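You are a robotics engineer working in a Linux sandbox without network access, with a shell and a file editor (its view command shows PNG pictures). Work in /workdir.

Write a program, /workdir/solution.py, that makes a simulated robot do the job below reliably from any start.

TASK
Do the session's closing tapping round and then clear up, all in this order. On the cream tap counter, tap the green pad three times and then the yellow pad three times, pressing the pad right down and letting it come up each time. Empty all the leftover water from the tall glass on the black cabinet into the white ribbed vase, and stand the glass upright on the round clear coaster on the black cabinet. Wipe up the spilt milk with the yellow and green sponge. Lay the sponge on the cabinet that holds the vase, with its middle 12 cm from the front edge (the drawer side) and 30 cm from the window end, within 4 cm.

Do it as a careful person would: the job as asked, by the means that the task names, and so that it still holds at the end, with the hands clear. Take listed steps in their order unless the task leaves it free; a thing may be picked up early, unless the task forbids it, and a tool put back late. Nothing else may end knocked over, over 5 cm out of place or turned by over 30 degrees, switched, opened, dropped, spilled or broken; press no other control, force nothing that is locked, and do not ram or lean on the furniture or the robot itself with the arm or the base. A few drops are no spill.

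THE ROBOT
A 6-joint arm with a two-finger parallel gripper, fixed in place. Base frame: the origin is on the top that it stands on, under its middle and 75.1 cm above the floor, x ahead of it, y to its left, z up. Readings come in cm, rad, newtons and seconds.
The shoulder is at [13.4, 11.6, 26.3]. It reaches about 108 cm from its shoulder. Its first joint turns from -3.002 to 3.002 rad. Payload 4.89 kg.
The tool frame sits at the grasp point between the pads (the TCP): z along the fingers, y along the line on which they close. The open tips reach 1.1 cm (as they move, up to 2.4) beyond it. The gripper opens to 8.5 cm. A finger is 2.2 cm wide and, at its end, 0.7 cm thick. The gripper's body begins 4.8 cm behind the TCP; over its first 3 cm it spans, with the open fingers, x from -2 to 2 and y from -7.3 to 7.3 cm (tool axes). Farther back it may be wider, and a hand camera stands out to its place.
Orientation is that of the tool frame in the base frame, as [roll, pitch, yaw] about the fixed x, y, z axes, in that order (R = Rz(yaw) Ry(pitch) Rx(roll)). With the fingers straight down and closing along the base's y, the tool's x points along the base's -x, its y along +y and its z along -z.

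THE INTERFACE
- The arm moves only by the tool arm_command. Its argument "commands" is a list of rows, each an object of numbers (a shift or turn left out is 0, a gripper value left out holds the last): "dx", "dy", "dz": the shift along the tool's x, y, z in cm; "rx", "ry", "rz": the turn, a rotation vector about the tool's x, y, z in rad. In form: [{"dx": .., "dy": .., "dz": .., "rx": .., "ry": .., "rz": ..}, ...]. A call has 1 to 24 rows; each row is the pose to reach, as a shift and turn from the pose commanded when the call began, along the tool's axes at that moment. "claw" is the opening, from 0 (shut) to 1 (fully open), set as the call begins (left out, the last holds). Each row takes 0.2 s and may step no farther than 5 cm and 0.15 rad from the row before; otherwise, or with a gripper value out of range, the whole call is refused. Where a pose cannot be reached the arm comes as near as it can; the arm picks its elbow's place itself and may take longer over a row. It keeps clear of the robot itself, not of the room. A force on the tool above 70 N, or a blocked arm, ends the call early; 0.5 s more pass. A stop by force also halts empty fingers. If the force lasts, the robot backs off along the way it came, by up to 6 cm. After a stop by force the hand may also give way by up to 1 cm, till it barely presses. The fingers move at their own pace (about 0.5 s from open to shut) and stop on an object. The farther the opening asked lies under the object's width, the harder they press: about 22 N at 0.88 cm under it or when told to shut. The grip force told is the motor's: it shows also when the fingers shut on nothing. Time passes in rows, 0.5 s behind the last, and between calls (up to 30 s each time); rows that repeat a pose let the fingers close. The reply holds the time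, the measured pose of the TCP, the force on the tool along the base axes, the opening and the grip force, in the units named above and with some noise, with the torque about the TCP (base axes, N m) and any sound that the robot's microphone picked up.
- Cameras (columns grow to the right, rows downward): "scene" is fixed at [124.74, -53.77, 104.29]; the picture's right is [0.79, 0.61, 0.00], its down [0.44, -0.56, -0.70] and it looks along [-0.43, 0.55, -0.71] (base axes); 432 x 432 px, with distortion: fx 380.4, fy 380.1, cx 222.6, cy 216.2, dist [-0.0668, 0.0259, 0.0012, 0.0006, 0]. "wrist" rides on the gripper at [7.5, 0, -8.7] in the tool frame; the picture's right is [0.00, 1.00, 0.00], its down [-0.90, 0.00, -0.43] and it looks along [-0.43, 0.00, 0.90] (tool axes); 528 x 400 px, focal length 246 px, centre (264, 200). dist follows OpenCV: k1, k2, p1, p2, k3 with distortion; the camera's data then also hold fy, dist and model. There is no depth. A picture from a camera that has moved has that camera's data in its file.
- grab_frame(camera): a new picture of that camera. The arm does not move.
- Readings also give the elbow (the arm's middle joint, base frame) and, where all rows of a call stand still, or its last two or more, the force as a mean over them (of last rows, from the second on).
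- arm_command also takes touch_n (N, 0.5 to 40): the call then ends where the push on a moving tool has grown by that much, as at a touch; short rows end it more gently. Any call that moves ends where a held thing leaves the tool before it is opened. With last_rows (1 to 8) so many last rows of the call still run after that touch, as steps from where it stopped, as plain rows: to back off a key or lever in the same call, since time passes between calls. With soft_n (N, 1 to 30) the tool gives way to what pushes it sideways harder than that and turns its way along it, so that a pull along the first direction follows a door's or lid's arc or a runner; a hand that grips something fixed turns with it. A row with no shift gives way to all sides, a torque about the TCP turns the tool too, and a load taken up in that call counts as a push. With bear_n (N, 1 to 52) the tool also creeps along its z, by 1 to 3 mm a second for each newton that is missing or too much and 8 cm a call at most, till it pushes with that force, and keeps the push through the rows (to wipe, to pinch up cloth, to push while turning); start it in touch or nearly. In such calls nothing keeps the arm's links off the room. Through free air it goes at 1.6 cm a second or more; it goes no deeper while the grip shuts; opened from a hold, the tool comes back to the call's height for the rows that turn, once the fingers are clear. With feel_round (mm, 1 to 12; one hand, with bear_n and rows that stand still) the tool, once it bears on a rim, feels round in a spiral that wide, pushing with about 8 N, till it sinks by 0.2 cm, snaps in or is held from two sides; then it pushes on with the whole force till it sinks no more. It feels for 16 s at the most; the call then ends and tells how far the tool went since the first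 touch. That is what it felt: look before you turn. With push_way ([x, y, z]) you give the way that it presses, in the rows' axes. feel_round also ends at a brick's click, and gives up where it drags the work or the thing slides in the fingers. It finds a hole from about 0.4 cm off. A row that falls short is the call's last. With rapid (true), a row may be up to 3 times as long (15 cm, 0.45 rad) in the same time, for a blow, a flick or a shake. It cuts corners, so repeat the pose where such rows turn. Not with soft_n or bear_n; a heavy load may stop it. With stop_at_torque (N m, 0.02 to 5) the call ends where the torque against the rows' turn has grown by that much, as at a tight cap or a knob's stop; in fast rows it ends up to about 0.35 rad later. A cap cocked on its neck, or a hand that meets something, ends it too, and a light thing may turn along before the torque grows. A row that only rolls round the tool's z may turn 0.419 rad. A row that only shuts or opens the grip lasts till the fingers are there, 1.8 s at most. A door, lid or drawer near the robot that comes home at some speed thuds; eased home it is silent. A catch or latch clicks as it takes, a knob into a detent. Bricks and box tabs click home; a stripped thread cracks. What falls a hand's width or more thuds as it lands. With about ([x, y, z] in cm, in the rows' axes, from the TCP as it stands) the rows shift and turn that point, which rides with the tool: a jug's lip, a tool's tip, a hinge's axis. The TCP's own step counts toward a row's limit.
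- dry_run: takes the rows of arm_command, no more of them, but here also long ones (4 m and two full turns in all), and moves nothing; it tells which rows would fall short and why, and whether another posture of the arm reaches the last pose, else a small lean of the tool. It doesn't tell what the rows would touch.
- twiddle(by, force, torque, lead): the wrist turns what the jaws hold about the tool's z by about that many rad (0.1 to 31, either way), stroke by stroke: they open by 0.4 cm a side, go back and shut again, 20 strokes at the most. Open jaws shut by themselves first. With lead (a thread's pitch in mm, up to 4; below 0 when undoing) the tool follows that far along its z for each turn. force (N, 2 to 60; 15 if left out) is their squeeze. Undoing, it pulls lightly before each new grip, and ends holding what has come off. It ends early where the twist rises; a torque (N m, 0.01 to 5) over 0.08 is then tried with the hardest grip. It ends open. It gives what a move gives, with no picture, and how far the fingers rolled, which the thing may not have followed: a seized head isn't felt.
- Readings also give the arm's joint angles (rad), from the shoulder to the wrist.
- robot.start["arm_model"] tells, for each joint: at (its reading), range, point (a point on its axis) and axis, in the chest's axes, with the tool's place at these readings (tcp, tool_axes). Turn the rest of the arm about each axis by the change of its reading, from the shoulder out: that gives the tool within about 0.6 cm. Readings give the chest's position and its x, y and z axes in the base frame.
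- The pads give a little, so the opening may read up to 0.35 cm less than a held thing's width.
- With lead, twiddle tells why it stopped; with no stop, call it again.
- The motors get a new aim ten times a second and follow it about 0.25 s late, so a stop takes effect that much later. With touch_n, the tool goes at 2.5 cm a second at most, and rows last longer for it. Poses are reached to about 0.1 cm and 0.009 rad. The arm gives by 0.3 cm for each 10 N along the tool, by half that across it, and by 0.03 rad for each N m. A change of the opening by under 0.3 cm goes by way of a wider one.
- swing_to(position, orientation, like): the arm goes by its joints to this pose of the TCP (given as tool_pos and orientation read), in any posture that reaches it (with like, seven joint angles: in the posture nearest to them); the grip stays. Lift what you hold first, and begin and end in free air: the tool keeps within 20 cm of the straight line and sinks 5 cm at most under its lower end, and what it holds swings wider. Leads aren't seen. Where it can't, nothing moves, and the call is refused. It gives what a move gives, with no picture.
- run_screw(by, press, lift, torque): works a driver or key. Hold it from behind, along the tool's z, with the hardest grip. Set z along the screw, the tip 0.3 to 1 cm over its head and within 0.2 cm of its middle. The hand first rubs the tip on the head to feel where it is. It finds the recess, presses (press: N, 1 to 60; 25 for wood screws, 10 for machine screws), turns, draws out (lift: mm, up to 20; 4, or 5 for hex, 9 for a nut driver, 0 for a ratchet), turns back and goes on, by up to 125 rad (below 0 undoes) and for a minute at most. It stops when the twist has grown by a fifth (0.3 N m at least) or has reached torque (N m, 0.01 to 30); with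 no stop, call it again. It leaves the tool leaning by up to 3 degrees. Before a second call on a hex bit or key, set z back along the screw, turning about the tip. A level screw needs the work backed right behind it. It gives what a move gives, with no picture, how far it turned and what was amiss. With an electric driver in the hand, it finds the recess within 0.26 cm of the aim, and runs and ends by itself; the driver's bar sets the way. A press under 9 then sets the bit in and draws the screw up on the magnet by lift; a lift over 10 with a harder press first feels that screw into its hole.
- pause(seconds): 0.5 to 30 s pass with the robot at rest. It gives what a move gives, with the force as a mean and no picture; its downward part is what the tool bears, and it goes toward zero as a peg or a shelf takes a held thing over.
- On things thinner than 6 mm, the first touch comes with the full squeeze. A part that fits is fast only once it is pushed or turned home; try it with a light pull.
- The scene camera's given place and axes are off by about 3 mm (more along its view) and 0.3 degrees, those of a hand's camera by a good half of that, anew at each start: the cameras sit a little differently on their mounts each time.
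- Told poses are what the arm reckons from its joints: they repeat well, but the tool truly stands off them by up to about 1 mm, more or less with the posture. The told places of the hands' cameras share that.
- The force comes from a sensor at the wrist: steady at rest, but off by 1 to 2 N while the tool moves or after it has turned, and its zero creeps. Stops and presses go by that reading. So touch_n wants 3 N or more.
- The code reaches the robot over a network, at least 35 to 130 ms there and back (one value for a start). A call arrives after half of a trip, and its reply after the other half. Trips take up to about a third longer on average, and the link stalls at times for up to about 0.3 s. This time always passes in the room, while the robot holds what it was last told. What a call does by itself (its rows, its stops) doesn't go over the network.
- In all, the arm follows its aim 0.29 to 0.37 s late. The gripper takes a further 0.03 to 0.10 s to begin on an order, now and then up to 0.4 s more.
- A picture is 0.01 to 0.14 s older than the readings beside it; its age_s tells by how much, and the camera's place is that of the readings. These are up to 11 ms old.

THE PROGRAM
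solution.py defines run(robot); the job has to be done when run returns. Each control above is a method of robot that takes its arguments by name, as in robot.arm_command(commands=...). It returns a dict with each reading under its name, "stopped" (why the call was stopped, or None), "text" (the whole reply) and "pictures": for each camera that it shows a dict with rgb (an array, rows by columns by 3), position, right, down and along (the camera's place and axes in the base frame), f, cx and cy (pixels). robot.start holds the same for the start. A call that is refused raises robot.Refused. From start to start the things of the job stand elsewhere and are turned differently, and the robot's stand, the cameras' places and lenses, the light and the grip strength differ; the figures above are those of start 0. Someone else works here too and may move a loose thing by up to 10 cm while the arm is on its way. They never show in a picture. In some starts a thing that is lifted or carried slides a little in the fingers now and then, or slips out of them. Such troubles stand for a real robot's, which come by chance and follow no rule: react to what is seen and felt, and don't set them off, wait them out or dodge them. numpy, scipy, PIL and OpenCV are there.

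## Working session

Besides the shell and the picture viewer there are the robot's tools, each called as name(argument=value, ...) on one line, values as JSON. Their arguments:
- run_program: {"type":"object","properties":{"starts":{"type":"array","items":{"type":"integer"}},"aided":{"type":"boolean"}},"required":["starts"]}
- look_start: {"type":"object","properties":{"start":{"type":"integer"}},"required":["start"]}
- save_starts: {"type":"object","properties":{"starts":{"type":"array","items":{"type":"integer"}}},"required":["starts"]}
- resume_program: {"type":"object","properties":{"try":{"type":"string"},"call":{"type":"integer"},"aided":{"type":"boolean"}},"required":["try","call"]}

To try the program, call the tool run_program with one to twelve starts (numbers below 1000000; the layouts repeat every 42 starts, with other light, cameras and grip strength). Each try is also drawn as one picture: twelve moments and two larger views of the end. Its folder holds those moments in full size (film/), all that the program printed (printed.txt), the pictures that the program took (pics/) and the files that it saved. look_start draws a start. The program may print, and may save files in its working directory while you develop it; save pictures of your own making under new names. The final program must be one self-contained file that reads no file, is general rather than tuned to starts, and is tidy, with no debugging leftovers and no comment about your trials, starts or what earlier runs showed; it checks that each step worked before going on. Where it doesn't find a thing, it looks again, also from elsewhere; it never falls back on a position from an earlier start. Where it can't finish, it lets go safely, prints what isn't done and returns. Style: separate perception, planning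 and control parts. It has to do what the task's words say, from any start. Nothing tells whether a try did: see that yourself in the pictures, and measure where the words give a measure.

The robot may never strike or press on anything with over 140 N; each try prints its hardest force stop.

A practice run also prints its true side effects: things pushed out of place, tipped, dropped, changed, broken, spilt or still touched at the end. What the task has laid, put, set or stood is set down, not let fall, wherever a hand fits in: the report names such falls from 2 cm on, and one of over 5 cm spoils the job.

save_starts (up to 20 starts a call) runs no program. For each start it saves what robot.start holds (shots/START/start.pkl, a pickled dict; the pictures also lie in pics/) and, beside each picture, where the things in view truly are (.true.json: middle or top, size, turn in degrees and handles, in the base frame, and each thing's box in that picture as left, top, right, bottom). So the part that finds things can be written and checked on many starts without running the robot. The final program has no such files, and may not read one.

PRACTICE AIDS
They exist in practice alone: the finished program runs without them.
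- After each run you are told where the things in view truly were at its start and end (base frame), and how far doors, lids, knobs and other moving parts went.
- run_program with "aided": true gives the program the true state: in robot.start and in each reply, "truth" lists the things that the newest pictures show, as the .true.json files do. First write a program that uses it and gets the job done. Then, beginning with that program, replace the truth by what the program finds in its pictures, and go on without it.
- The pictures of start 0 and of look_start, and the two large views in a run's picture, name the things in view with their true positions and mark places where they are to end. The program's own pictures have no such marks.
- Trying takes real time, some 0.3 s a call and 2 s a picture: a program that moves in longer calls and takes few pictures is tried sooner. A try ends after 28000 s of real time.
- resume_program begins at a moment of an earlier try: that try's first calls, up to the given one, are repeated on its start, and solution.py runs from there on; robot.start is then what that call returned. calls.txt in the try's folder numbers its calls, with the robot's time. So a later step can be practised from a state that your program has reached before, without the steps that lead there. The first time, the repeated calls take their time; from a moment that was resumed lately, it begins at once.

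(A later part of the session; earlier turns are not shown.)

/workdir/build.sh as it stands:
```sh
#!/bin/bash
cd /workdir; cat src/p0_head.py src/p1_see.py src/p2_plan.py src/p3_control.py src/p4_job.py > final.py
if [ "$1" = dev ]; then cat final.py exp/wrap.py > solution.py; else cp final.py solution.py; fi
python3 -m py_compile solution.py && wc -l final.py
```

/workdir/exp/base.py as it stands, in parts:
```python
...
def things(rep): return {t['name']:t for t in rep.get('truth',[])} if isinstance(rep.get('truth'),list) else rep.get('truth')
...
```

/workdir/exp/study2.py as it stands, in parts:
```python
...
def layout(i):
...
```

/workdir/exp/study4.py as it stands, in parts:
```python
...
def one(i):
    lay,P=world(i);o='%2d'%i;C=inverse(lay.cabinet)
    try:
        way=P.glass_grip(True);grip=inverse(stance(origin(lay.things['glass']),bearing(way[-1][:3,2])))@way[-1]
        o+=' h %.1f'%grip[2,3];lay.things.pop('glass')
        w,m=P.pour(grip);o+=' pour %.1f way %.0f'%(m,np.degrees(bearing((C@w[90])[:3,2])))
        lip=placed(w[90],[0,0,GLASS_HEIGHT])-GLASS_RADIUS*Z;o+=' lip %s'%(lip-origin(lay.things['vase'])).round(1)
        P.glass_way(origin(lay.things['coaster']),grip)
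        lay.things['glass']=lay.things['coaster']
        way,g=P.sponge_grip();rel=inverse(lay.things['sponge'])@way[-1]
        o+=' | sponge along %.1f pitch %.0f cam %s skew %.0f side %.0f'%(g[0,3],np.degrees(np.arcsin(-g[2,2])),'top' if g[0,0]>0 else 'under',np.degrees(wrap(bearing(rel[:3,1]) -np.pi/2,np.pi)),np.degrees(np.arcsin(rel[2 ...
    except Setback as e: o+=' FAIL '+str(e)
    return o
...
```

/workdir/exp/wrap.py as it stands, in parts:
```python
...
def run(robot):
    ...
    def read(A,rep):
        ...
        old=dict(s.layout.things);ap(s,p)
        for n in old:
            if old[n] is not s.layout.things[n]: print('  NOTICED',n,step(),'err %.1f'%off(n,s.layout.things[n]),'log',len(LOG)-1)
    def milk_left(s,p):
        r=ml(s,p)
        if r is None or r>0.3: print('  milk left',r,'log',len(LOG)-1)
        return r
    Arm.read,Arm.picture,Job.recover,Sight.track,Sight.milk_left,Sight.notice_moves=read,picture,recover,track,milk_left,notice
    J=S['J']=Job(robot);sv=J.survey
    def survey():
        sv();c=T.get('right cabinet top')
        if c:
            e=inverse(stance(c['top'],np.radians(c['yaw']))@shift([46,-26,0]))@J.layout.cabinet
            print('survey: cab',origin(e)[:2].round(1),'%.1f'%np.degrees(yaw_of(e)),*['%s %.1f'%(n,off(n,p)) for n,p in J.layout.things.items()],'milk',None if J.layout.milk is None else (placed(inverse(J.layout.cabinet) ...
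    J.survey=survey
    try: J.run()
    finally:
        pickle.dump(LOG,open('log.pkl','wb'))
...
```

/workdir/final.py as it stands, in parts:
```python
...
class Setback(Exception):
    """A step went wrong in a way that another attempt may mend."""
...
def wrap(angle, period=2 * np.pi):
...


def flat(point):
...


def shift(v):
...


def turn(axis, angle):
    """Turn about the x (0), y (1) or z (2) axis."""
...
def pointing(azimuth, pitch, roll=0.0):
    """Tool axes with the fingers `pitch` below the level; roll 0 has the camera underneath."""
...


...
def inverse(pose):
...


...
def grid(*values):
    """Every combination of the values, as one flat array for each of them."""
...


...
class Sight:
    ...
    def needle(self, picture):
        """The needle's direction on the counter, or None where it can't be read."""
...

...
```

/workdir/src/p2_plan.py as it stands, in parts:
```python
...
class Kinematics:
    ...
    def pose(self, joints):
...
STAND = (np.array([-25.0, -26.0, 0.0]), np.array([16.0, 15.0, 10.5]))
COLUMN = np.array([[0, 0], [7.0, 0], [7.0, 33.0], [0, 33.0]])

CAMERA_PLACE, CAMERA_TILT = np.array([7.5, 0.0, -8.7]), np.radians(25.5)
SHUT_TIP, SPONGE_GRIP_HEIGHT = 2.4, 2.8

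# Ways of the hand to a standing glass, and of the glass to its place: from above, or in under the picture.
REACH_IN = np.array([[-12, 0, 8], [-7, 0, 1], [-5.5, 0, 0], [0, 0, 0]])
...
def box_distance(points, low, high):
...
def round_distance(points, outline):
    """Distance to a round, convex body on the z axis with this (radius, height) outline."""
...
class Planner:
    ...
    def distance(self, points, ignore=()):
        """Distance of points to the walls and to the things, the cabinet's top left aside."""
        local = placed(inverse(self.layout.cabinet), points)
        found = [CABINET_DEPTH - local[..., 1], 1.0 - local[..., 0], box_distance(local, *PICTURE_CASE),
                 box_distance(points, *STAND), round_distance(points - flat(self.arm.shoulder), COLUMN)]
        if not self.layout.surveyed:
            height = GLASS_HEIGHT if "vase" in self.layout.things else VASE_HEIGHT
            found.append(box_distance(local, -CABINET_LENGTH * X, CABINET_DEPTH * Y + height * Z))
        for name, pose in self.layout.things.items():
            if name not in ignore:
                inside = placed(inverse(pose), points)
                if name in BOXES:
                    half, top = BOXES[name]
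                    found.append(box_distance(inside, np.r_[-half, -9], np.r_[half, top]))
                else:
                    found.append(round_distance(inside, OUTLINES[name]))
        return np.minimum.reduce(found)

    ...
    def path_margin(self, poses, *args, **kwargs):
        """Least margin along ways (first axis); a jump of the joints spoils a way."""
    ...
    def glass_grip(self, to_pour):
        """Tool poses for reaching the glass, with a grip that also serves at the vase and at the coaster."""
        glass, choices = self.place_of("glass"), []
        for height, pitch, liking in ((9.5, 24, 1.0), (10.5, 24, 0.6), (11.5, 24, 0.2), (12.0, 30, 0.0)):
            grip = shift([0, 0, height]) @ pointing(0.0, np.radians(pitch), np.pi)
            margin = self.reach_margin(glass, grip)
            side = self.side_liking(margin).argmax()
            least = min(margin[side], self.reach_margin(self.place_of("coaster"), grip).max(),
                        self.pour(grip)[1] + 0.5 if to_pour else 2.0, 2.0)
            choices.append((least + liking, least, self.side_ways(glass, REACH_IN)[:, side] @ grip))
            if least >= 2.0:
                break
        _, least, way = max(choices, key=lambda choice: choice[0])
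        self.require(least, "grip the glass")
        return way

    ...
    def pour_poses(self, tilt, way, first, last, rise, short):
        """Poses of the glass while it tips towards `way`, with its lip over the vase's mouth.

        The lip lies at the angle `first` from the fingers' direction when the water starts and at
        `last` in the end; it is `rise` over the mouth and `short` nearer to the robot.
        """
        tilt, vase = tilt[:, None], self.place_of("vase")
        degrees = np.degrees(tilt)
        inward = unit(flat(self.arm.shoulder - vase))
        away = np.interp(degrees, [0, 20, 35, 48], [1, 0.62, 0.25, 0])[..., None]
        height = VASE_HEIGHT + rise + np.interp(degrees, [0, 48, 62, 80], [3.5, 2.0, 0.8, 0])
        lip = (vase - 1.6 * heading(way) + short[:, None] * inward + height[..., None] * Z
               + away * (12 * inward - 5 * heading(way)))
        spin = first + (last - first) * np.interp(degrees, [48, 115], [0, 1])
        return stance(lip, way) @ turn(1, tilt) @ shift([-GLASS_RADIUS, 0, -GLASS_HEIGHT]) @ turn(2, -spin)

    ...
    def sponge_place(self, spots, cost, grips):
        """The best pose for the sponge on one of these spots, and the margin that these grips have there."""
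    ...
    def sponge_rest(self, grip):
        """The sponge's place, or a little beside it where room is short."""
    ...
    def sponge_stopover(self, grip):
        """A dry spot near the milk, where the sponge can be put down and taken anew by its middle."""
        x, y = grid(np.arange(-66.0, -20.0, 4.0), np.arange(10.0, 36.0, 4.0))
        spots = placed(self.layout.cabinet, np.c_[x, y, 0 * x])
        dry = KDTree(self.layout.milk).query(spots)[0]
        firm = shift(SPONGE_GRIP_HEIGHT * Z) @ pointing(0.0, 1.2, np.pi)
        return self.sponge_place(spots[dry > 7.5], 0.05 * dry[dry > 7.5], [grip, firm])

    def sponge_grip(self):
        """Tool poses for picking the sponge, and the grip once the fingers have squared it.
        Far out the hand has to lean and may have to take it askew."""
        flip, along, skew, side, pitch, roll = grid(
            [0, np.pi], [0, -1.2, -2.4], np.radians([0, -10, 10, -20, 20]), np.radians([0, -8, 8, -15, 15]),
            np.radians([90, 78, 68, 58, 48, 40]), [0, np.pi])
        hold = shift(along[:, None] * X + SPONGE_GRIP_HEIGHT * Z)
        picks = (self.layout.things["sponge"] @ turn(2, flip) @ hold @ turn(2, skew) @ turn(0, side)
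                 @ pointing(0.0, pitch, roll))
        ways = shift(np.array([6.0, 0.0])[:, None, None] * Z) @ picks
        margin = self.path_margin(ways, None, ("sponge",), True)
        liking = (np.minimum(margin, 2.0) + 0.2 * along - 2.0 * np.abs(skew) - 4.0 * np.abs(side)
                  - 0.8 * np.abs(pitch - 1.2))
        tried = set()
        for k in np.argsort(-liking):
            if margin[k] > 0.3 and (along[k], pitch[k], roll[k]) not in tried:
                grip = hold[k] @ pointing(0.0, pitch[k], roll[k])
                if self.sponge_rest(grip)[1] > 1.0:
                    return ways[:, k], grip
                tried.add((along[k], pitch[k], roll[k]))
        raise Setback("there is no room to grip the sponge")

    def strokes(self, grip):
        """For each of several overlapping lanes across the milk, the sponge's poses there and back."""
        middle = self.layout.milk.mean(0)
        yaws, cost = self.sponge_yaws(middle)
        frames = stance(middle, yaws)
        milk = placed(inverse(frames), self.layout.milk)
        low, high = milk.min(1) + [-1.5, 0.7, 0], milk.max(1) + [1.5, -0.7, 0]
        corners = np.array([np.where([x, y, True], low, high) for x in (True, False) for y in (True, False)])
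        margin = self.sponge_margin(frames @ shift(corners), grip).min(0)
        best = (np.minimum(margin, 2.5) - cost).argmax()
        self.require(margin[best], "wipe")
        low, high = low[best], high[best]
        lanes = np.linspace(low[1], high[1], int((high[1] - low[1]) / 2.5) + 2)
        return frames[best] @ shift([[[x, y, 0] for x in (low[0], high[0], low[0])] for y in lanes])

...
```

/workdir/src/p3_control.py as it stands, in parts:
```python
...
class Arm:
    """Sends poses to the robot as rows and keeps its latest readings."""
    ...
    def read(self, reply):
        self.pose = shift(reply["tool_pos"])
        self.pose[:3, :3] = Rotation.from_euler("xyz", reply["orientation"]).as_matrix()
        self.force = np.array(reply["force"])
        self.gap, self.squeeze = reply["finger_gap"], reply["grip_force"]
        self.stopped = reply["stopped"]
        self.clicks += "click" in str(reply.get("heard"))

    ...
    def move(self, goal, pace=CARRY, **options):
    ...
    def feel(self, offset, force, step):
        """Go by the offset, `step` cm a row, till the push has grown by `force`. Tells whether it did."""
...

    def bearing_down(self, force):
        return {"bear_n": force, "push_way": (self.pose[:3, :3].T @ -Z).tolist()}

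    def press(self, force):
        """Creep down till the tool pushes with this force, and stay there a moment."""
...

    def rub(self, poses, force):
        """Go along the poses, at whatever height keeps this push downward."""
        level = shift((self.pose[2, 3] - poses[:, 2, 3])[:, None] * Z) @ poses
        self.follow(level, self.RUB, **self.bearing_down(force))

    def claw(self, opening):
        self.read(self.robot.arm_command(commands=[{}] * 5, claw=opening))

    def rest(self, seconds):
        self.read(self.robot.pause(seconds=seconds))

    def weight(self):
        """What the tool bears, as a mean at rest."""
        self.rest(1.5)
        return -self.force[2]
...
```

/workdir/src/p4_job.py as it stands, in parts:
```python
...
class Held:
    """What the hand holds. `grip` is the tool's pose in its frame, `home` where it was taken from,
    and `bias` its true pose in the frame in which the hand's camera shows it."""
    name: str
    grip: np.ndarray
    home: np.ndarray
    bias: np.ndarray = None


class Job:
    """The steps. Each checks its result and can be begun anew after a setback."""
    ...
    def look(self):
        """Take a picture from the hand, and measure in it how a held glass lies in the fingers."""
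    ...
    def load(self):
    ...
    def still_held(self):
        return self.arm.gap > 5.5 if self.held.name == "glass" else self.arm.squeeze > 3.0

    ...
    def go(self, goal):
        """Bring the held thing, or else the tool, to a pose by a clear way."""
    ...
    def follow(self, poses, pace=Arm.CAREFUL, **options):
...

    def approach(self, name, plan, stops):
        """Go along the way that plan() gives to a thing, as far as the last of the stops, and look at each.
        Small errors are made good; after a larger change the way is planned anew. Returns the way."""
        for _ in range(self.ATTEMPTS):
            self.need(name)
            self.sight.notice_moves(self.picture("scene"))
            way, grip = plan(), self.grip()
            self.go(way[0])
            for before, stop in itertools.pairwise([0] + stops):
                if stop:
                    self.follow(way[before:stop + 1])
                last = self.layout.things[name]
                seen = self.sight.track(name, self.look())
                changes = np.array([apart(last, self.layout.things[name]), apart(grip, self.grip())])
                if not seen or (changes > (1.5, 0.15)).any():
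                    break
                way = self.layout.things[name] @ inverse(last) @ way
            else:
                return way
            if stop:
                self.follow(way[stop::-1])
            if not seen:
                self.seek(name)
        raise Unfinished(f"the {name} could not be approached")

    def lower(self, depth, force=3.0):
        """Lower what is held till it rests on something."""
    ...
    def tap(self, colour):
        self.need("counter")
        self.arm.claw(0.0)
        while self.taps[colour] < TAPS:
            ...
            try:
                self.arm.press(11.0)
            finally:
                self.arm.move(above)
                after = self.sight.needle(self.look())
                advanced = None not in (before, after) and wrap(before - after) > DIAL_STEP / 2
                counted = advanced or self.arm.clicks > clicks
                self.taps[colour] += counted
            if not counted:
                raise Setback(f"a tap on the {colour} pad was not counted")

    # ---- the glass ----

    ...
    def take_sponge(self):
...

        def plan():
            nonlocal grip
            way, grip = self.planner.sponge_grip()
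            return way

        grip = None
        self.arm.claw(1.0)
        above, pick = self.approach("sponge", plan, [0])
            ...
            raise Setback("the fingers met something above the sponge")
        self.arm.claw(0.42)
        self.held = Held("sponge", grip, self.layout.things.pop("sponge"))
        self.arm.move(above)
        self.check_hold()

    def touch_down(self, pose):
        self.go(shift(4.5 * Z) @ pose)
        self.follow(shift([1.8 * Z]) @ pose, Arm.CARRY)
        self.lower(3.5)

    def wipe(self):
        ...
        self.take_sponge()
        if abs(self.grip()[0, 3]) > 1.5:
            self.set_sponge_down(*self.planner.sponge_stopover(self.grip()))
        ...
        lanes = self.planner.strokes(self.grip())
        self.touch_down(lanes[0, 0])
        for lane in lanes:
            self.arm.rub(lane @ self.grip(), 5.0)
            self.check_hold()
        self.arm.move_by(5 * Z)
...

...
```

```bash
cd /workdir && grep -H "survey: cab" runs/*/printed.txt | sed 's/runs\///; s/\/printed.txt:survey://' | cut -c1-120; python3 - <<'EOF'
import re,glob,numpy as np
v=[]
for f in glob.glob('/workdir/runs/*/printed.txt'):
    for m in re.finditer(r'survey: cab \[\s*(\S+)\s+(\S+)\s*\] (\S+)',open(f).read()): v.append([float(x) for x in m.groups()])
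v=np.unique(np.array(v),axis=0);print(v.mean(0),v.std(0),v.min(0),v.max(0),len(v))
EOF
```

```text
013_start7 cab [-0.9  0.5] -0.5 vase 0.8 counter 0.3 sponge 0.5 glass 0.1 coaster 0.8 milk ([-46.0, 11.0], 50) pics 8
013_start8 cab [0.1 0.4] -0.1 vase 0.2 counter 0.3 sponge 0.1 glass 0.3 coaster 0.2 milk ([-46.0, 12.0], 46) pics 8
013_start9 cab [-0.   0.1] -0.3 vase 0.8 counter 0.7 sponge 0.4 glass 0.3 coaster 0.1 milk ([-46.0, 11.0], 49) pics 8
014_start10 cab [-0.5  0.5] -0.5 vase 1.5 counter 0.3 sponge 0.8 glass 0.3 coaster 0.1 milk ([-46.0, 11.0], 49) pics 8
014_start11 cab [0.1 1.1] 0.3 vase 0.5 counter 0.4 sponge 0.5 glass 0.5 coaster 0.5 milk ([-47.0, 12.0], 46) pics 8
014_start13 cab [-0.4  0.2] 0.0 vase 0.7 counter 0.3 sponge 0.5 glass 0.5 coaster 0.3 milk ([-46.0, 12.0], 48) pics 8
014_start19 cab [0.4 0.6] 0.2 vase 0.8 counter 0.4 sponge 0.4 glass 0.3 coaster 0.2 milk ([-46.0, 11.0], 44) pics 8
014_start25 cab [0.5 0.5] 0.3 vase 0.9 counter 0.4 sponge 0.5 glass 0.3 coaster 0.3 milk ([-47.0, 12.0], 47) pics 8
014_start34 cab [-0.8  0.7] 0.1 vase 0.6 counter 0.3 sponge 0.4 glass 0.4 coaster 0.0 milk ([-46.0, 11.0], 48) pics 8
014_start41 cab [0.1 0.5] 0.0 vase 0.4 counter 0.3 sponge 0.2 glass 0.4 coaster 0.1 milk ([-46.0, 11.0], 45) pics 8
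019_start57 cab [-0.5 -0.3] 0.1 vase 1.2 counter 0.7 sponge 0.7 glass 0.2 coaster 0.2 milk ([-46.0, 12.0], 48) pics 8
019_start59 cab [-0.5  0.6] -0.1 vase 0.6 counter 0.3 sponge 0.6 glass 0.3 coaster 0.6 milk ([-46.0, 11.0], 51) pics 8
019_start60 cab [-0.5  0.9] -0.0 vase 0.4 counter 0.3 sponge 0.5 glass 0.6 coaster 0.8 milk ([-46.0, 11.0], 44) pics 8
019_start61 cab [0.  1.2] -0.1 vase 1.5 counter 0.4 sponge 0.4 glass 0.1 coaster 0.2 milk ([-46.0, 11.0], 48) pics 8
019_start62 cab [-0.4  0.3] -0.2 vase 0.5 counter 0.1 sponge 0.4 glass 0.6 coaster 0.3 milk ([-47.0, 11.0], 48) pics 8
019_start65 cab [0.1 0.4] -0.3 vase 0.1 counter 0.3 sponge 0.2 glass 0.2 coaster 0.3 milk ([-46.0, 12.0], 43) pics 8
019_start67 cab [-0.3  0.8] 0.2 vase 0.2 counter 0.2 sponge 0.2 glass 0.2 coaster 0.1 milk ([-46.0, 11.0], 47) pics 8
019_start71 cab [-0.3  0.8] 0.1 vase 0.5 counter 0.2 sponge 0.5 glass 0.6 coaster 0.3 milk ([-46.0, 11.0], 43) pics 8
019_start82 cab [-0.7  0.2] 0.1 vase 1.1 counter 0.7 sponge 0.8 glass 0.3 coaster 0.4 milk ([-46.0, 12.0], 48) pics 8
[-0.23684211  0.52631579 -0.03684211] [0.38554203 0.34617018 0.23217626] [-0.9 -0.3 -0.5] [0.5 1.2 0.3] 19
```

```bash
cd /workdir && cat runs/019_start82/printed.txt; cat runs/019_start60/printed.txt; grep -rn "out of reach" runs/*/printed.txt | head; cat exp/study6.py
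```

```text
survey: cab [-0.7  0.2] 0.1 vase 1.1 counter 0.7 sponge 0.8 glass 0.3 coaster 0.4 milk ([-46.0, 12.0], 48) pics 8
  REACH empty_glass 102.9
  REACH empty_glass 108.1
  REACH empty_glass 118.9
  REACH stand_glass/approach 122.0
  SETBACK let_go 122.0 Refused('row 1 steps farther than a row can; nothing moved') log 36
  REACH let_go 123.9
Stopped: row 1 steps farther than a row can; nothing moved. Not done: stand the glass on the coaster; wipe up the milk; lay the sponge in its place.
end: glass-coaster [  5.2 -13.7] tilt 0 sponge [-18.    9.1   1.6] cpu 12
survey: cab [-0.5  0.9] -0.0 vase 0.4 counter 0.3 sponge 0.5 glass 0.6 coaster 0.8 milk ([-46.0, 11.0], 44) pics 8
  STOP empty_glass 112.9 stopped in row 13: the arm was blocked; the commanded pose is now the measured one
  LEANT the wrist leant on something, up to 53 N empty_glass 112.9
  LEANT the wrist leant on something, up to 33 N empty_glass 117.1
  SETBACK  117.1 Setback('stopped in row 13: the arm was blocked; the commanded pose is now the measured one') log 34
  milk left 1.2800000000000002 log 46
The job is done.
end: glass-coaster [0.  0.1] tilt 0 sponge [-31.1  11.7   1.6] cpu 16
runs/006_start0/printed.txt:9:2.396721839904785 ['stopped', 'text', 'clock', 'tool_pos', 'orientation', 'force', 'wrist_torque', 'finger_gap', 'grip_force', 'joint angles', 'elbow', 'out of reach, approached as far as the arm can', "joints allow a turn about the tool's z of", 'chest position', 'chest axes', 'truth', 'pictures'] []
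from dev import *
from exp.study4 import world
np.set_printoptions(precision=2,suppress=True,linewidth=160)
K=Kinematics(truth.start(25));print(origin(K.pose(np.array([-0.763, 0.934, 1.077, 3.161, 2.222, 1.347])))-[71.17, -63.97, 36.09])
K=Kinematics(truth.start(19));print(origin(K.pose(np.array([-1.213, 1.56, 0.185, 2.56, 1.066, 2.115])))-[65.7, -88.03, 12.6])
for i in (9,10,13,40,29,37,19,3,11):
    lay,P=world(i);gl=origin(lay.things['glass']);o='%2d'%i
    for h,p in ((9.5,24),(10.5,24),(9.5,18),(10.5,18),(11.5,18),(10.5,12),(11.5,12),(12.5,12)):
        grip=shift([0,0,h])@pointing(0.0,np.radians(p),np.pi)
        o+=' | %g,%d: %4.1f %4.1f %4.1f'%(h,p,P.reach_margin(gl,grip).max(),P.reach_margin(origin(lay.things['coaster']),grip).max(),P.pour(grip)[1])
    print(o)
lay,P=world(40);grip=shift([0,0,9.5])@pointing(0.0,np.radians(24),np.pi);lay.things.pop('glass')
w,m=P.pour(grip);j,sl=P.arm.solve(w@grip)
print('slack',sl[::5]);print('all',P.margin(w@grip,carried('glass',grip))[::5]);print('no load',P.margin(w@grip)[::5])
```

```bash
cd /workdir && python3 - <<'EOF'
import re
def sub(path,a,b):
    s=open(path).read();assert s.count(a)==1,(path,a,s.count(a));open(path,'w').write(s.replace(a,b))
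P='src/p2_plan.py';C='src/p3_control.py';J='src/p4_job.py'
# walls
sub(P,'''        found = [CABINET_DEPTH - local[..., 1], 1.0 - local[..., 0], box_distance(local, *PICTURE_CASE),
                 box_distance(points, *STAND), round_distance(points - flat(self.arm.shoulder), COLUMN)]
''','''        walls = np.minimum(CABINET_DEPTH - local[..., 1], box_distance(local, *PICTURE_CASE)) - WALL_DOUBT
        found = [walls, 1.0 - local[..., 0], box_distance(points, *STAND),
                 round_distance(points - flat(self.arm.shoulder), COLUMN)]
''')
sub(P,'''CAMERA_PLACE, CAMERA_TILT''','''# How much nearer than measured the wall may be.
WALL_DOUBT = 0.6

CAMERA_PLACE, CAMERA_TILT''')
# glass grips
sub(P,'''        for height, pitch, liking in ((9.5, 24, 1.0), (10.5, 24, 0.6), (11.5, 24, 0.2), (12.0, 30, 0.0)):
''','''        for height, pitch, liking in GLASS_GRIPS:
''')
sub(P,'''# Ways of the hand to a standing glass''','''# Height and pitch (degrees) of the grips on the glass, and how much each is liked.
GLASS_GRIPS = ((9.5, 24, 1.0), (9.5, 18, 0.9), (10.5, 24, 0.6), (10.5, 18, 0.5), (11.5, 24, 0.2), (12.0, 30, 0.0))
# Ways of the hand to a standing glass''')
sub(P,'[1, 0.62, 0.25, 0]','[1.25, 0.72, 0.28, 0]')
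# sponge grip
s=open(P).read();a=s.index('    def sponge_grip(self):');b=s.index('    def strokes(self, grip):')
s=s[:a]+'''    def sponge_grip(self):
        """Tool poses for picking the sponge, the grip once the fingers have squared it, and whether it is
        fit for wiping. Far out the hand has to lean and may have to take the sponge askew or by its end."""
        flip, along, skew, side, pitch, roll = grid(
            [0, np.pi], [0, -1.2, -2.4], np.radians([0, -5, 5, -10, 10, -20, 20, -30, 30]),
            np.radians([0, -8, 8, -15, 15]), np.radians([90, 78, 68, 58, 48, 40]), [0, np.pi])
        hold = shift(along[:, None] * X + (SPONGE_GRIP_HEIGHT + 1.6 * np.abs(np.sin(side)))[:, None] * Z)
        picks = (self.layout.things["sponge"] @ turn(2, flip) @ hold @ turn(2, skew) @ turn(0, side)
                 @ pointing(0.0, pitch, roll))
        ways = shift(np.array([6.0, 0.0])[:, None, None] * Z) @ picks
        margin = self.path_margin(ways, None, ("sponge",), True)
        firm = (np.abs(skew) < 0.2) & (along > -1.5)
        liking = (np.minimum(margin, 2.0) + 1.5 * firm + 0.2 * along - 4.0 * np.abs(skew) - 4.0 * np.abs(side)
                  - 0.8 * np.abs(pitch - 1.2))
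        tried = set()
        for k in np.argsort(-liking):
            if margin[k] > 0.3 and (along[k], pitch[k], roll[k]) not in tried:
                grip = hold[k] @ pointing(0.0, pitch[k], roll[k])
                if self.sponge_rest(grip)[1] > 1.0:
                    return ways[:, k], grip, firm[k]
                tried.add((along[k], pitch[k], roll[k]))
        raise Setback("there is no room to grip the sponge")

'''+s[b:]
open(P,'w').write(s)
sub(P,'''        firm = shift(SPONGE_GRIP_HEIGHT * Z) @ pointing(0.0, 1.2, np.pi)
        return self.sponge_place(spots[dry > 7.5], 0.05 * dry[dry > 7.5], [grip, firm])''','''        square = shift(SPONGE_GRIP_HEIGHT * Z) @ pointing(0.0, 1.2, np.pi)
        return self.sponge_place(spots[dry > 7.5], 0.05 * dry[dry > 7.5], [grip, square])''')
# control
sub(C,'''        self.stopped = reply["stopped"]
''','''        self.stopped = reply["stopped"] or ("out of reach" in reply["text"] and "a pose was out of reach")
''')
s=open(C).read();a=s.index('    def bearing_down');b=s.index('    def rest(')
s=s[:a]+'''    def rub(self, poses, force):
        """Go along the poses, at whatever height makes the sensor read this push from below."""
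        level = shift((self.pose[2, 3] - poses[:, 2, 3])[:, None] * Z) @ poses
        self.follow(level, self.RUB, bear_n=max(force, 1.0), push_way=(self.pose[:3, :3].T @ -Z).tolist())

    def claw(self, opening):
        self.read(self.robot.arm_command(commands=[{}] * 5, claw=opening))

    def pinch(self, opening):
        """Close gently, in small steps, from fully open."""
        for step in np.linspace(0.85, opening, 5):
            self.read(self.robot.arm_command(commands=[{}], claw=float(step)))

'''+s[b:]
open(C,'w').write(s)
# job
sub(J,'''    and `bias` its true pose in the frame in which the hand's camera shows it."""''','''    `bias` its true pose in the frame in which the hand's camera shows it, and `firm` whether to work with it."""''')
sub(J,'''    bias: np.ndarray = None
''','''    bias: np.ndarray = None
    firm: bool = True
''')
sub(J,'self.arm.squeeze > 3.0','self.arm.squeeze > 2.0')
sub(J,'''    def approach(self, name, plan, stops):
        """Go along the way that plan() gives to a thing, as far as the last of the stops, and look at each.
        Small errors are made good; after a larger change the way is planned anew. Returns the way."""
''','''    def room_along(self, way, name):
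        return self.planner.path_margin(way @ self.grip(), self.load(), (name,), True)

    def approach(self, name, plan, stops):
        """Go along the way that plan() gives to a thing, as far as the last of the stops, and look at each.
        Small errors are made good where there is room; otherwise the way is planned anew. Returns the way."""
''')
sub(J,'''            self.go(way[0])
            for before, stop''','''            room = min(self.room_along(way, name), 1.0) - 0.4
            self.go(way[0])
            for before, stop''')
sub(J,'''                if not seen or (changes > (1.5, 0.15)).any():
                    break
                way = self.layout.things[name] @ inverse(last) @ way
''','''                mended = self.layout.things[name] @ inverse(last) @ way
                if not seen or (changes > (1.5, 0.15)).any() or self.room_along(mended, name) < room:
                    break
                way = mended
''')
sub(J,'''            try:
                self.arm.press(11.0)
            finally:
                self.arm.move(above)
                after = self.sight.needle(self.look())
                advanced = None not in (before, after) and wrap(before - after) > DIAL_STEP / 2
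                counted = advanced or self.arm.clicks > clicks
                self.taps[colour] += counted
            if not counted:
                raise Setback(f"a tap on the {colour} pad was not counted")
''','''            self.arm.feel(-2.6 * Z, 10.0, 0.15)
            self.arm.move(above)
            after = self.sight.needle(self.look())
            advanced = None not in (before, after) and wrap(before - after) > DIAL_STEP / 2
            if not advanced and self.arm.clicks == clicks:
                raise Setback(f"a tap on the {colour} pad was not counted")
            self.taps[colour] += 1
''')
sub(J,'''            nonlocal grip
            way, grip = self.planner.sponge_grip()
            return way

        grip = None
''','''            nonlocal grip, firm
            way, grip, firm = self.planner.sponge_grip()
            return way

        grip = firm = None
''')
sub(J,'''        self.arm.claw(0.42)
        self.held = Held("sponge", grip, self.layout.things.pop("sponge"))
''','''        self.arm.pinch(0.42 if firm else 0.66)
        self.held = Held("sponge", grip, self.layout.things.pop("sponge"), firm=firm)
''')
sub(J,'if abs(self.grip()[0, 3]) > 1.5:','if not self.held.firm:')
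sub(J,'''        self.touch_down(lanes[0, 0])
        for lane in lanes:
            self.arm.rub(lane @ self.grip(), 5.0)
''','''        tare = self.touch_down(lanes[0, 0])
        for lane in lanes:
            self.arm.rub(lane @ self.grip(), 5.0 - tare)
''')
sub(J,'''        self.go(shift(4.5 * Z) @ pose)
        self.follow(shift([1.8 * Z]) @ pose, Arm.CARRY)
        self.lower(3.5)
''','''        """Bring the sponge down on the cabinet. Returns the weight that was read just before it touched."""
        self.go(shift(4.5 * Z) @ pose)
        self.follow(shift([1.8 * Z]) @ pose, Arm.CARRY)
        tare = self.arm.weight()
        self.lower(3.5)
        return tare
''')
EOF
sed -i 's/way,g=P.sponge_grip()/way,g,firm=P.sponge_grip()/; s/o+=. | sponge along/o+=(" firm" if firm else " LIGHT")+'"'"' | sponge along/; s/o+=. h %.1f.%grip\[2,3\]/o+=" h %.1f p %.0f"%(grip[2,3],np.degrees(np.arcsin(-grip[2,2])))/' exp/study4.py; time ./py exp/study4.py; grep -n "claw=\|claw(" exp/grips.py | head
```

```text
 0 h 9.5 p 18 pour 1.6 way 85 lip [-1.7 -1.9 31.4] firm | sponge along 0.0 pitch 68 cam top skew 5 side 0
 1 h 9.5 p 18 pour 1.5 way 85 lip [-1.7 -1.8 31.4] firm | sponge along 0.0 pitch 48 cam top skew 0 side -15
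 2 h 9.5 p 24 pour 1.5 way 85 lip [-1.7 -1.9 31.4] firm | sponge along -1.2 pitch 58 cam under skew 0 side 0
 3 h 9.5 p 18 pour 1.5 way 85 lip [-1.7 -1.8 31.4] firm | sponge along 0.0 pitch 58 cam top skew 0 side -8
 4 h 9.5 p 24 pour 1.2 way 85 lip [-0.9 -1.7 31.4] firm | sponge along 0.0 pitch 68 cam under skew 0 side 0
 5 h 9.5 p 18 pour 1.6 way 85 lip [-1.7 -1.9 31.4] firm | sponge along 0.0 pitch 58 cam under skew 0 side 8
 6 h 9.5 p 18 pour 1.6 way 85 lip [-1.7 -1.8 31.4] firm | sponge along 0.0 pitch 68 cam top skew 0 side 0
 7 h 9.5 p 18 pour 1.6 way 85 lip [-1.7 -1.9 31.4] firm | sponge along -1.2 pitch 58 cam top skew 0 side 0
 8 h 9.5 p 18 pour 1.5 way 85 lip [-1.7 -1.8 31.4] firm | sponge along 0.0 pitch 68 cam top skew 0 side -15
 9 h 9.5 p 18 pour 1.2 way 100 lip [-1.3 -1.8 31.4] firm | sponge along 0.0 pitch 58 cam under skew 0 side 0
10 h 9.5 p 18 pour 0.7 way 100 lip [-1.3 -1.8 30.4] firm | sponge along -1.2 pitch 48 cam under skew -10 side -15
11 h 9.5 p 24 pour 0.8 way 100 lip [ 0.3 -1.6 31.4] firm | sponge along 0.0 pitch 48 cam under skew 0 side 0
12 h 9.5 p 18 pour 1.5 way 85 lip [-1.7 -1.8 31.4] firm | sponge along 0.0 pitch 48 cam top skew 0 side 0
13 h 9.5 p 18 pour 1.3 way 100 lip [-1.3 -1.8 31.4] firm | sponge along 0.0 pitch 58 cam under skew 0 side 0
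14 h 9.5 p 18 pour 1.6 way 85 lip [-1.7 -1.9 31.4] firm | sponge along 0.0 pitch 68 cam top skew 0 side -15
15 h 9.5 p 24 pour 1.5 way 85 lip [-1.7 -1.9 31.4] firm | sponge along 0.0 pitch 90 cam top skew 0 side -8
16 h 9.5 p 18 pour 1.6 way 85 lip [-1.7 -1.9 31.4] firm | sponge along 0.0 pitch 48 cam under skew 0 side 0
17 h 9.5 p 18 pour 1.6 way 85 lip [-1.7 -1.9 31.4] firm | sponge along 0.0 pitch 68 cam top skew 0 side 15
18 h 9.5 p 18 pour 1.6 way 85 lip [-1.7 -1.9 31.4] firm | sponge along 0.0 pitch 78 cam top skew 0 side -15
19 h 9.5 p 24 pour 0.8 way 100 lip [-0.9 -1.3 31.4] LIGHT | sponge along 0.0 pitch 40 cam top skew -30 side 8
20 h 9.5 p 24 pour 1.6 way 85 lip [-1.7 -1.9 31.4] firm | sponge along 0.0 pitch 68 cam top skew -5 side 15
21 h 9.5 p 18 pour 1.6 way 85 lip [-1.7 -1.9 31.4] firm | sponge along 0.0 pitch 68 cam under skew 0 side 0
22 h 9.5 p 18 pour 1.6 way 85 lip [-1.7 -1.8 31.4] firm | sponge along 0.0 pitch 90 cam top skew 0 side -8
23 h 9.5 p 24 pour 1.6 way 85 lip [-1.7 -1.9 31.4] firm | sponge along 0.0 pitch 68 cam under skew 0 side 8
24 h 9.5 p 24 pour 1.5 way 85 lip [-1.7 -1.9 31.4] firm | sponge along 0.0 pitch 68 cam under skew 0 side 0
25 h 9.5 p 24 pour 0.8 way 100 lip [-0.9 -1.3 31.4] firm | sponge along 0.0 pitch 68 cam under skew 0 side 0
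26 h 9.5 p 18 pour 1.5 way 85 lip [-1.7 -1.8 31.4] firm | sponge along 0.0 pitch 68 cam top skew 0 side 0
27 h 9.5 p 18 pour 1.6 way 85 lip [-1.7 -1.9 31.4] firm | sponge along 0.0 pitch 78 cam top skew 0 side 0
28 h 9.5 p 24 pour 1.5 way 85 lip [-1.7 -1.9 31.4] firm | sponge along 0.0 pitch 68 cam under skew 0 side 0
29 h 9.5 p 18 pour 1.6 way 85 lip [-1.7 -1.9 31.4] firm | sponge along -1.2 pitch 40 cam top skew 5 side 0
30 h 9.5 p 18 pour 1.6 way 85 lip [-1.7 -1.9 31.4] firm | sponge along 0.0 pitch 68 cam under skew 0 side 0
31 h 9.5 p 18 pour 1.6 way 85 lip [-1.7 -1.8 31.4] firm | sponge along 0.0 pitch 78 cam top skew 0 side 0
32 h 9.5 p 18 pour 1.6 way 85 lip [-1.7 -1.9 31.4] firm | sponge along 0.0 pitch 68 cam under skew 0 side -8
33 h 9.5 p 18 pour 1.6 way 85 lip [-1.7 -1.9 31.4] firm | sponge along 0.0 pitch 68 cam under skew 0 side 0
34 h 9.5 p 24 pour 1.2 way 100 lip [-1.3 -1.8 31.4] firm | sponge along 0.0 pitch 68 cam top skew 5 side -15
35 h 9.5 p 24 pour 0.8 way 100 lip [ 0.3 -1.6 31.4] firm | sponge along 0.0 pitch 90 cam top skew 0 side -15
36 h 9.5 p 18 pour 1.6 way 85 lip [-1.7 -1.9 31.4] firm | sponge along 0.0 pitch 58 cam under skew 0 side 0
37 h 9.5 p 18 pour 0.8 way 100 lip [ 0.3 -1.6 31.4] firm | sponge along 0.0 pitch 68 cam top skew 0 side 0
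38 h 9.5 p 24 pour 1.2 way 85 lip [-0.9 -1.7 31.4] firm | sponge along 0.0 pitch 68 cam under skew 0 side -8
39 h 9.5 p 18 pour 1.6 way 85 lip [-1.7 -1.9 31.4] firm | sponge along 0.0 pitch 68 cam top skew 0 side 0
40 h 9.5 p 18 pour 1.3 way 100 lip [-1.3 -1.8 31.4] LIGHT | sponge along -2.4 pitch 48 cam top skew -20 side 15
41 h 9.5 p 18 pour 1.6 way 85 lip [-2.5 -0.1 31.4] firm | sponge along 0.0 pitch 78 cam under skew 0 side 0
26:            A.read(robot.arm_command(commands=[{}]*(1 if len(STEPS)>1 else 4),claw=c));k=max(k,norm(A.force))
32:        A.read(robot.arm_command(commands=[{}]*3,claw=1.0));A.move_by(6*Z,Arm.FAST)
real	0m30.568s
user	0m55.962s
sys	0m3.863s
```

```bash
cd /workdir && python3 - <<'EOF'
def sub(path,a,b):
    s=open(path).read();assert s.count(a)==1,(path,a,s.count(a));open(path,'w').write(s.replace(a,b))
P='src/p2_plan.py'
sub(P,'''        liking = (np.minimum(margin, 2.0) + 1.5 * firm + 0.2 * along - 4.0 * np.abs(skew) - 4.0 * np.abs(side)
                  - 0.8 * np.abs(pitch - 1.2))
''','''        liking = (np.interp(margin, [0.0, 1.2, 2.5], [0.0, 1.6, 2.1]) + 1.5 * firm + 0.2 * along
                  - 2.0 * np.abs(skew) - 10.0 * skew ** 2 - 4.0 * np.abs(side) - 0.8 * np.abs(pitch - 1.2))
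''')
EOF
sed -i "s/np.degrees(np.arcsin(rel\[2,1\])))/np.degrees(np.arcsin(rel[2,1])))+' m %.1f'%P.path_margin(way,None,('sponge',),True)/" exp/study4.py; ./py exp/study4.py | cut -d'|' -f2 | cat -n | awk '{$1=$1-1;print}'
```

```text
0 sponge along 0.0 pitch 68 cam top skew 5 side 0 m 2.1
1 sponge along -1.2 pitch 58 cam top skew 0 side -15 m 2.4
2 sponge along -1.2 pitch 48 cam top skew 0 side 0 m 2.4
3 sponge along 0.0 pitch 58 cam top skew 0 side -8 m 2.2
4 sponge along 0.0 pitch 68 cam top skew 0 side 0 m 3.3
5 sponge along 0.0 pitch 58 cam under skew 5 side 0 m 1.2
6 sponge along 0.0 pitch 68 cam under skew -0 side 0 m 3.2
7 sponge along -1.2 pitch 48 cam top skew 0 side 0 m 2.4
8 sponge along 0.0 pitch 68 cam under skew 0 side 8 m 1.5
9 sponge along 0.0 pitch 58 cam under skew 0 side 0 m 3.7
10 sponge along -1.2 pitch 48 cam under skew -10 side -15 m 2.4
11 sponge along 0.0 pitch 48 cam top skew 0 side 0 m 2.1
12 sponge along 0.0 pitch 48 cam top skew 0 side 0 m 2.7
13 sponge along 0.0 pitch 58 cam under skew 0 side 0 m 2.1
14 sponge along 0.0 pitch 68 cam top skew 0 side -8 m 1.1
15 sponge along 0.0 pitch 90 cam under skew 0 side -8 m 2.6
16 sponge along 0.0 pitch 48 cam top skew 0 side 0 m 2.6
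17 sponge along 0.0 pitch 68 cam under skew 0 side -15 m 3.0
18 sponge along 0.0 pitch 78 cam under skew 0 side 15 m 0.8
19 sponge along -2.4 pitch 48 cam under skew -20 side -15 m 2.4
20 sponge along 0.0 pitch 68 cam under skew -5 side -15 m 2.9
21 sponge along 0.0 pitch 68 cam under skew 0 side 0 m 3.4
22 sponge along 0.0 pitch 90 cam under skew 0 side -8 m 2.1
23 sponge along 0.0 pitch 68 cam under skew 0 side 0 m 1.0
24 sponge along 0.0 pitch 68 cam under skew 0 side 0 m 3.3
25 sponge along 0.0 pitch 68 cam under skew 0 side 0 m 2.4
26 sponge along 0.0 pitch 68 cam under skew 0 side 0 m 3.6
27 sponge along 0.0 pitch 78 cam top skew 0 side 0 m 2.1
28 sponge along 0.0 pitch 68 cam under skew 0 side 0 m 3.5
29 sponge along -1.2 pitch 40 cam top skew 0 side 0 m 1.4
30 sponge along 0.0 pitch 68 cam under skew 0 side 0 m 3.6
31 sponge along 0.0 pitch 78 cam top skew 0 side 0 m 2.9
32 sponge along 0.0 pitch 68 cam under skew 0 side -8 m 3.5
33 sponge along 0.0 pitch 68 cam top skew 0 side 0 m 2.5
34 sponge along 0.0 pitch 68 cam top skew 5 side -15 m 2.0
35 sponge along 0.0 pitch 78 cam top skew 5 side -8 m 1.6
36 sponge along 0.0 pitch 58 cam under skew 0 side 0 m 1.7
37 sponge along 0.0 pitch 68 cam under skew 0 side 0 m 2.8
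38 sponge along 0.0 pitch 68 cam under skew 0 side -8 m 3.5
39 sponge along 0.0 pitch 68 cam under skew 0 side 0 m 2.6
40 sponge along -2.4 pitch 48 cam top skew -20 side 15 m 1.9
41 sponge along 0.0 pitch 78 cam under skew 0 side 0 m 1.6
```

```bash
cd /workdir && python3 - <<'EOF'
s=open('exp/wrap.py').read()
s=s.replace("    J=S['J']=Job(robot);sv=J.survey\n","""    td,tk=Job.touch_down,Job.take_glass
    def touch_down(J,p):
        t=td(J,p);print('  tare %.1f'%t,'gap',J.arm.gap,'sq',J.arm.squeeze,'firm',J.held.firm);return t
    def take_glass(J):
        was=J.held;tk(J)
        if not was: print('  glass grip h %.1f pitch %.0f'%(J.held.grip[2,3],np.degrees(np.arcsin(-J.held.grip[2,2]))))
    Job.touch_down,Job.take_glass=touch_down,take_glass
    J=S['J']=Job(robot);sv=J.survey
""")
open('exp/wrap.py','w').write(s)
EOF
./build.sh dev
```

```text
1502 final.py
```

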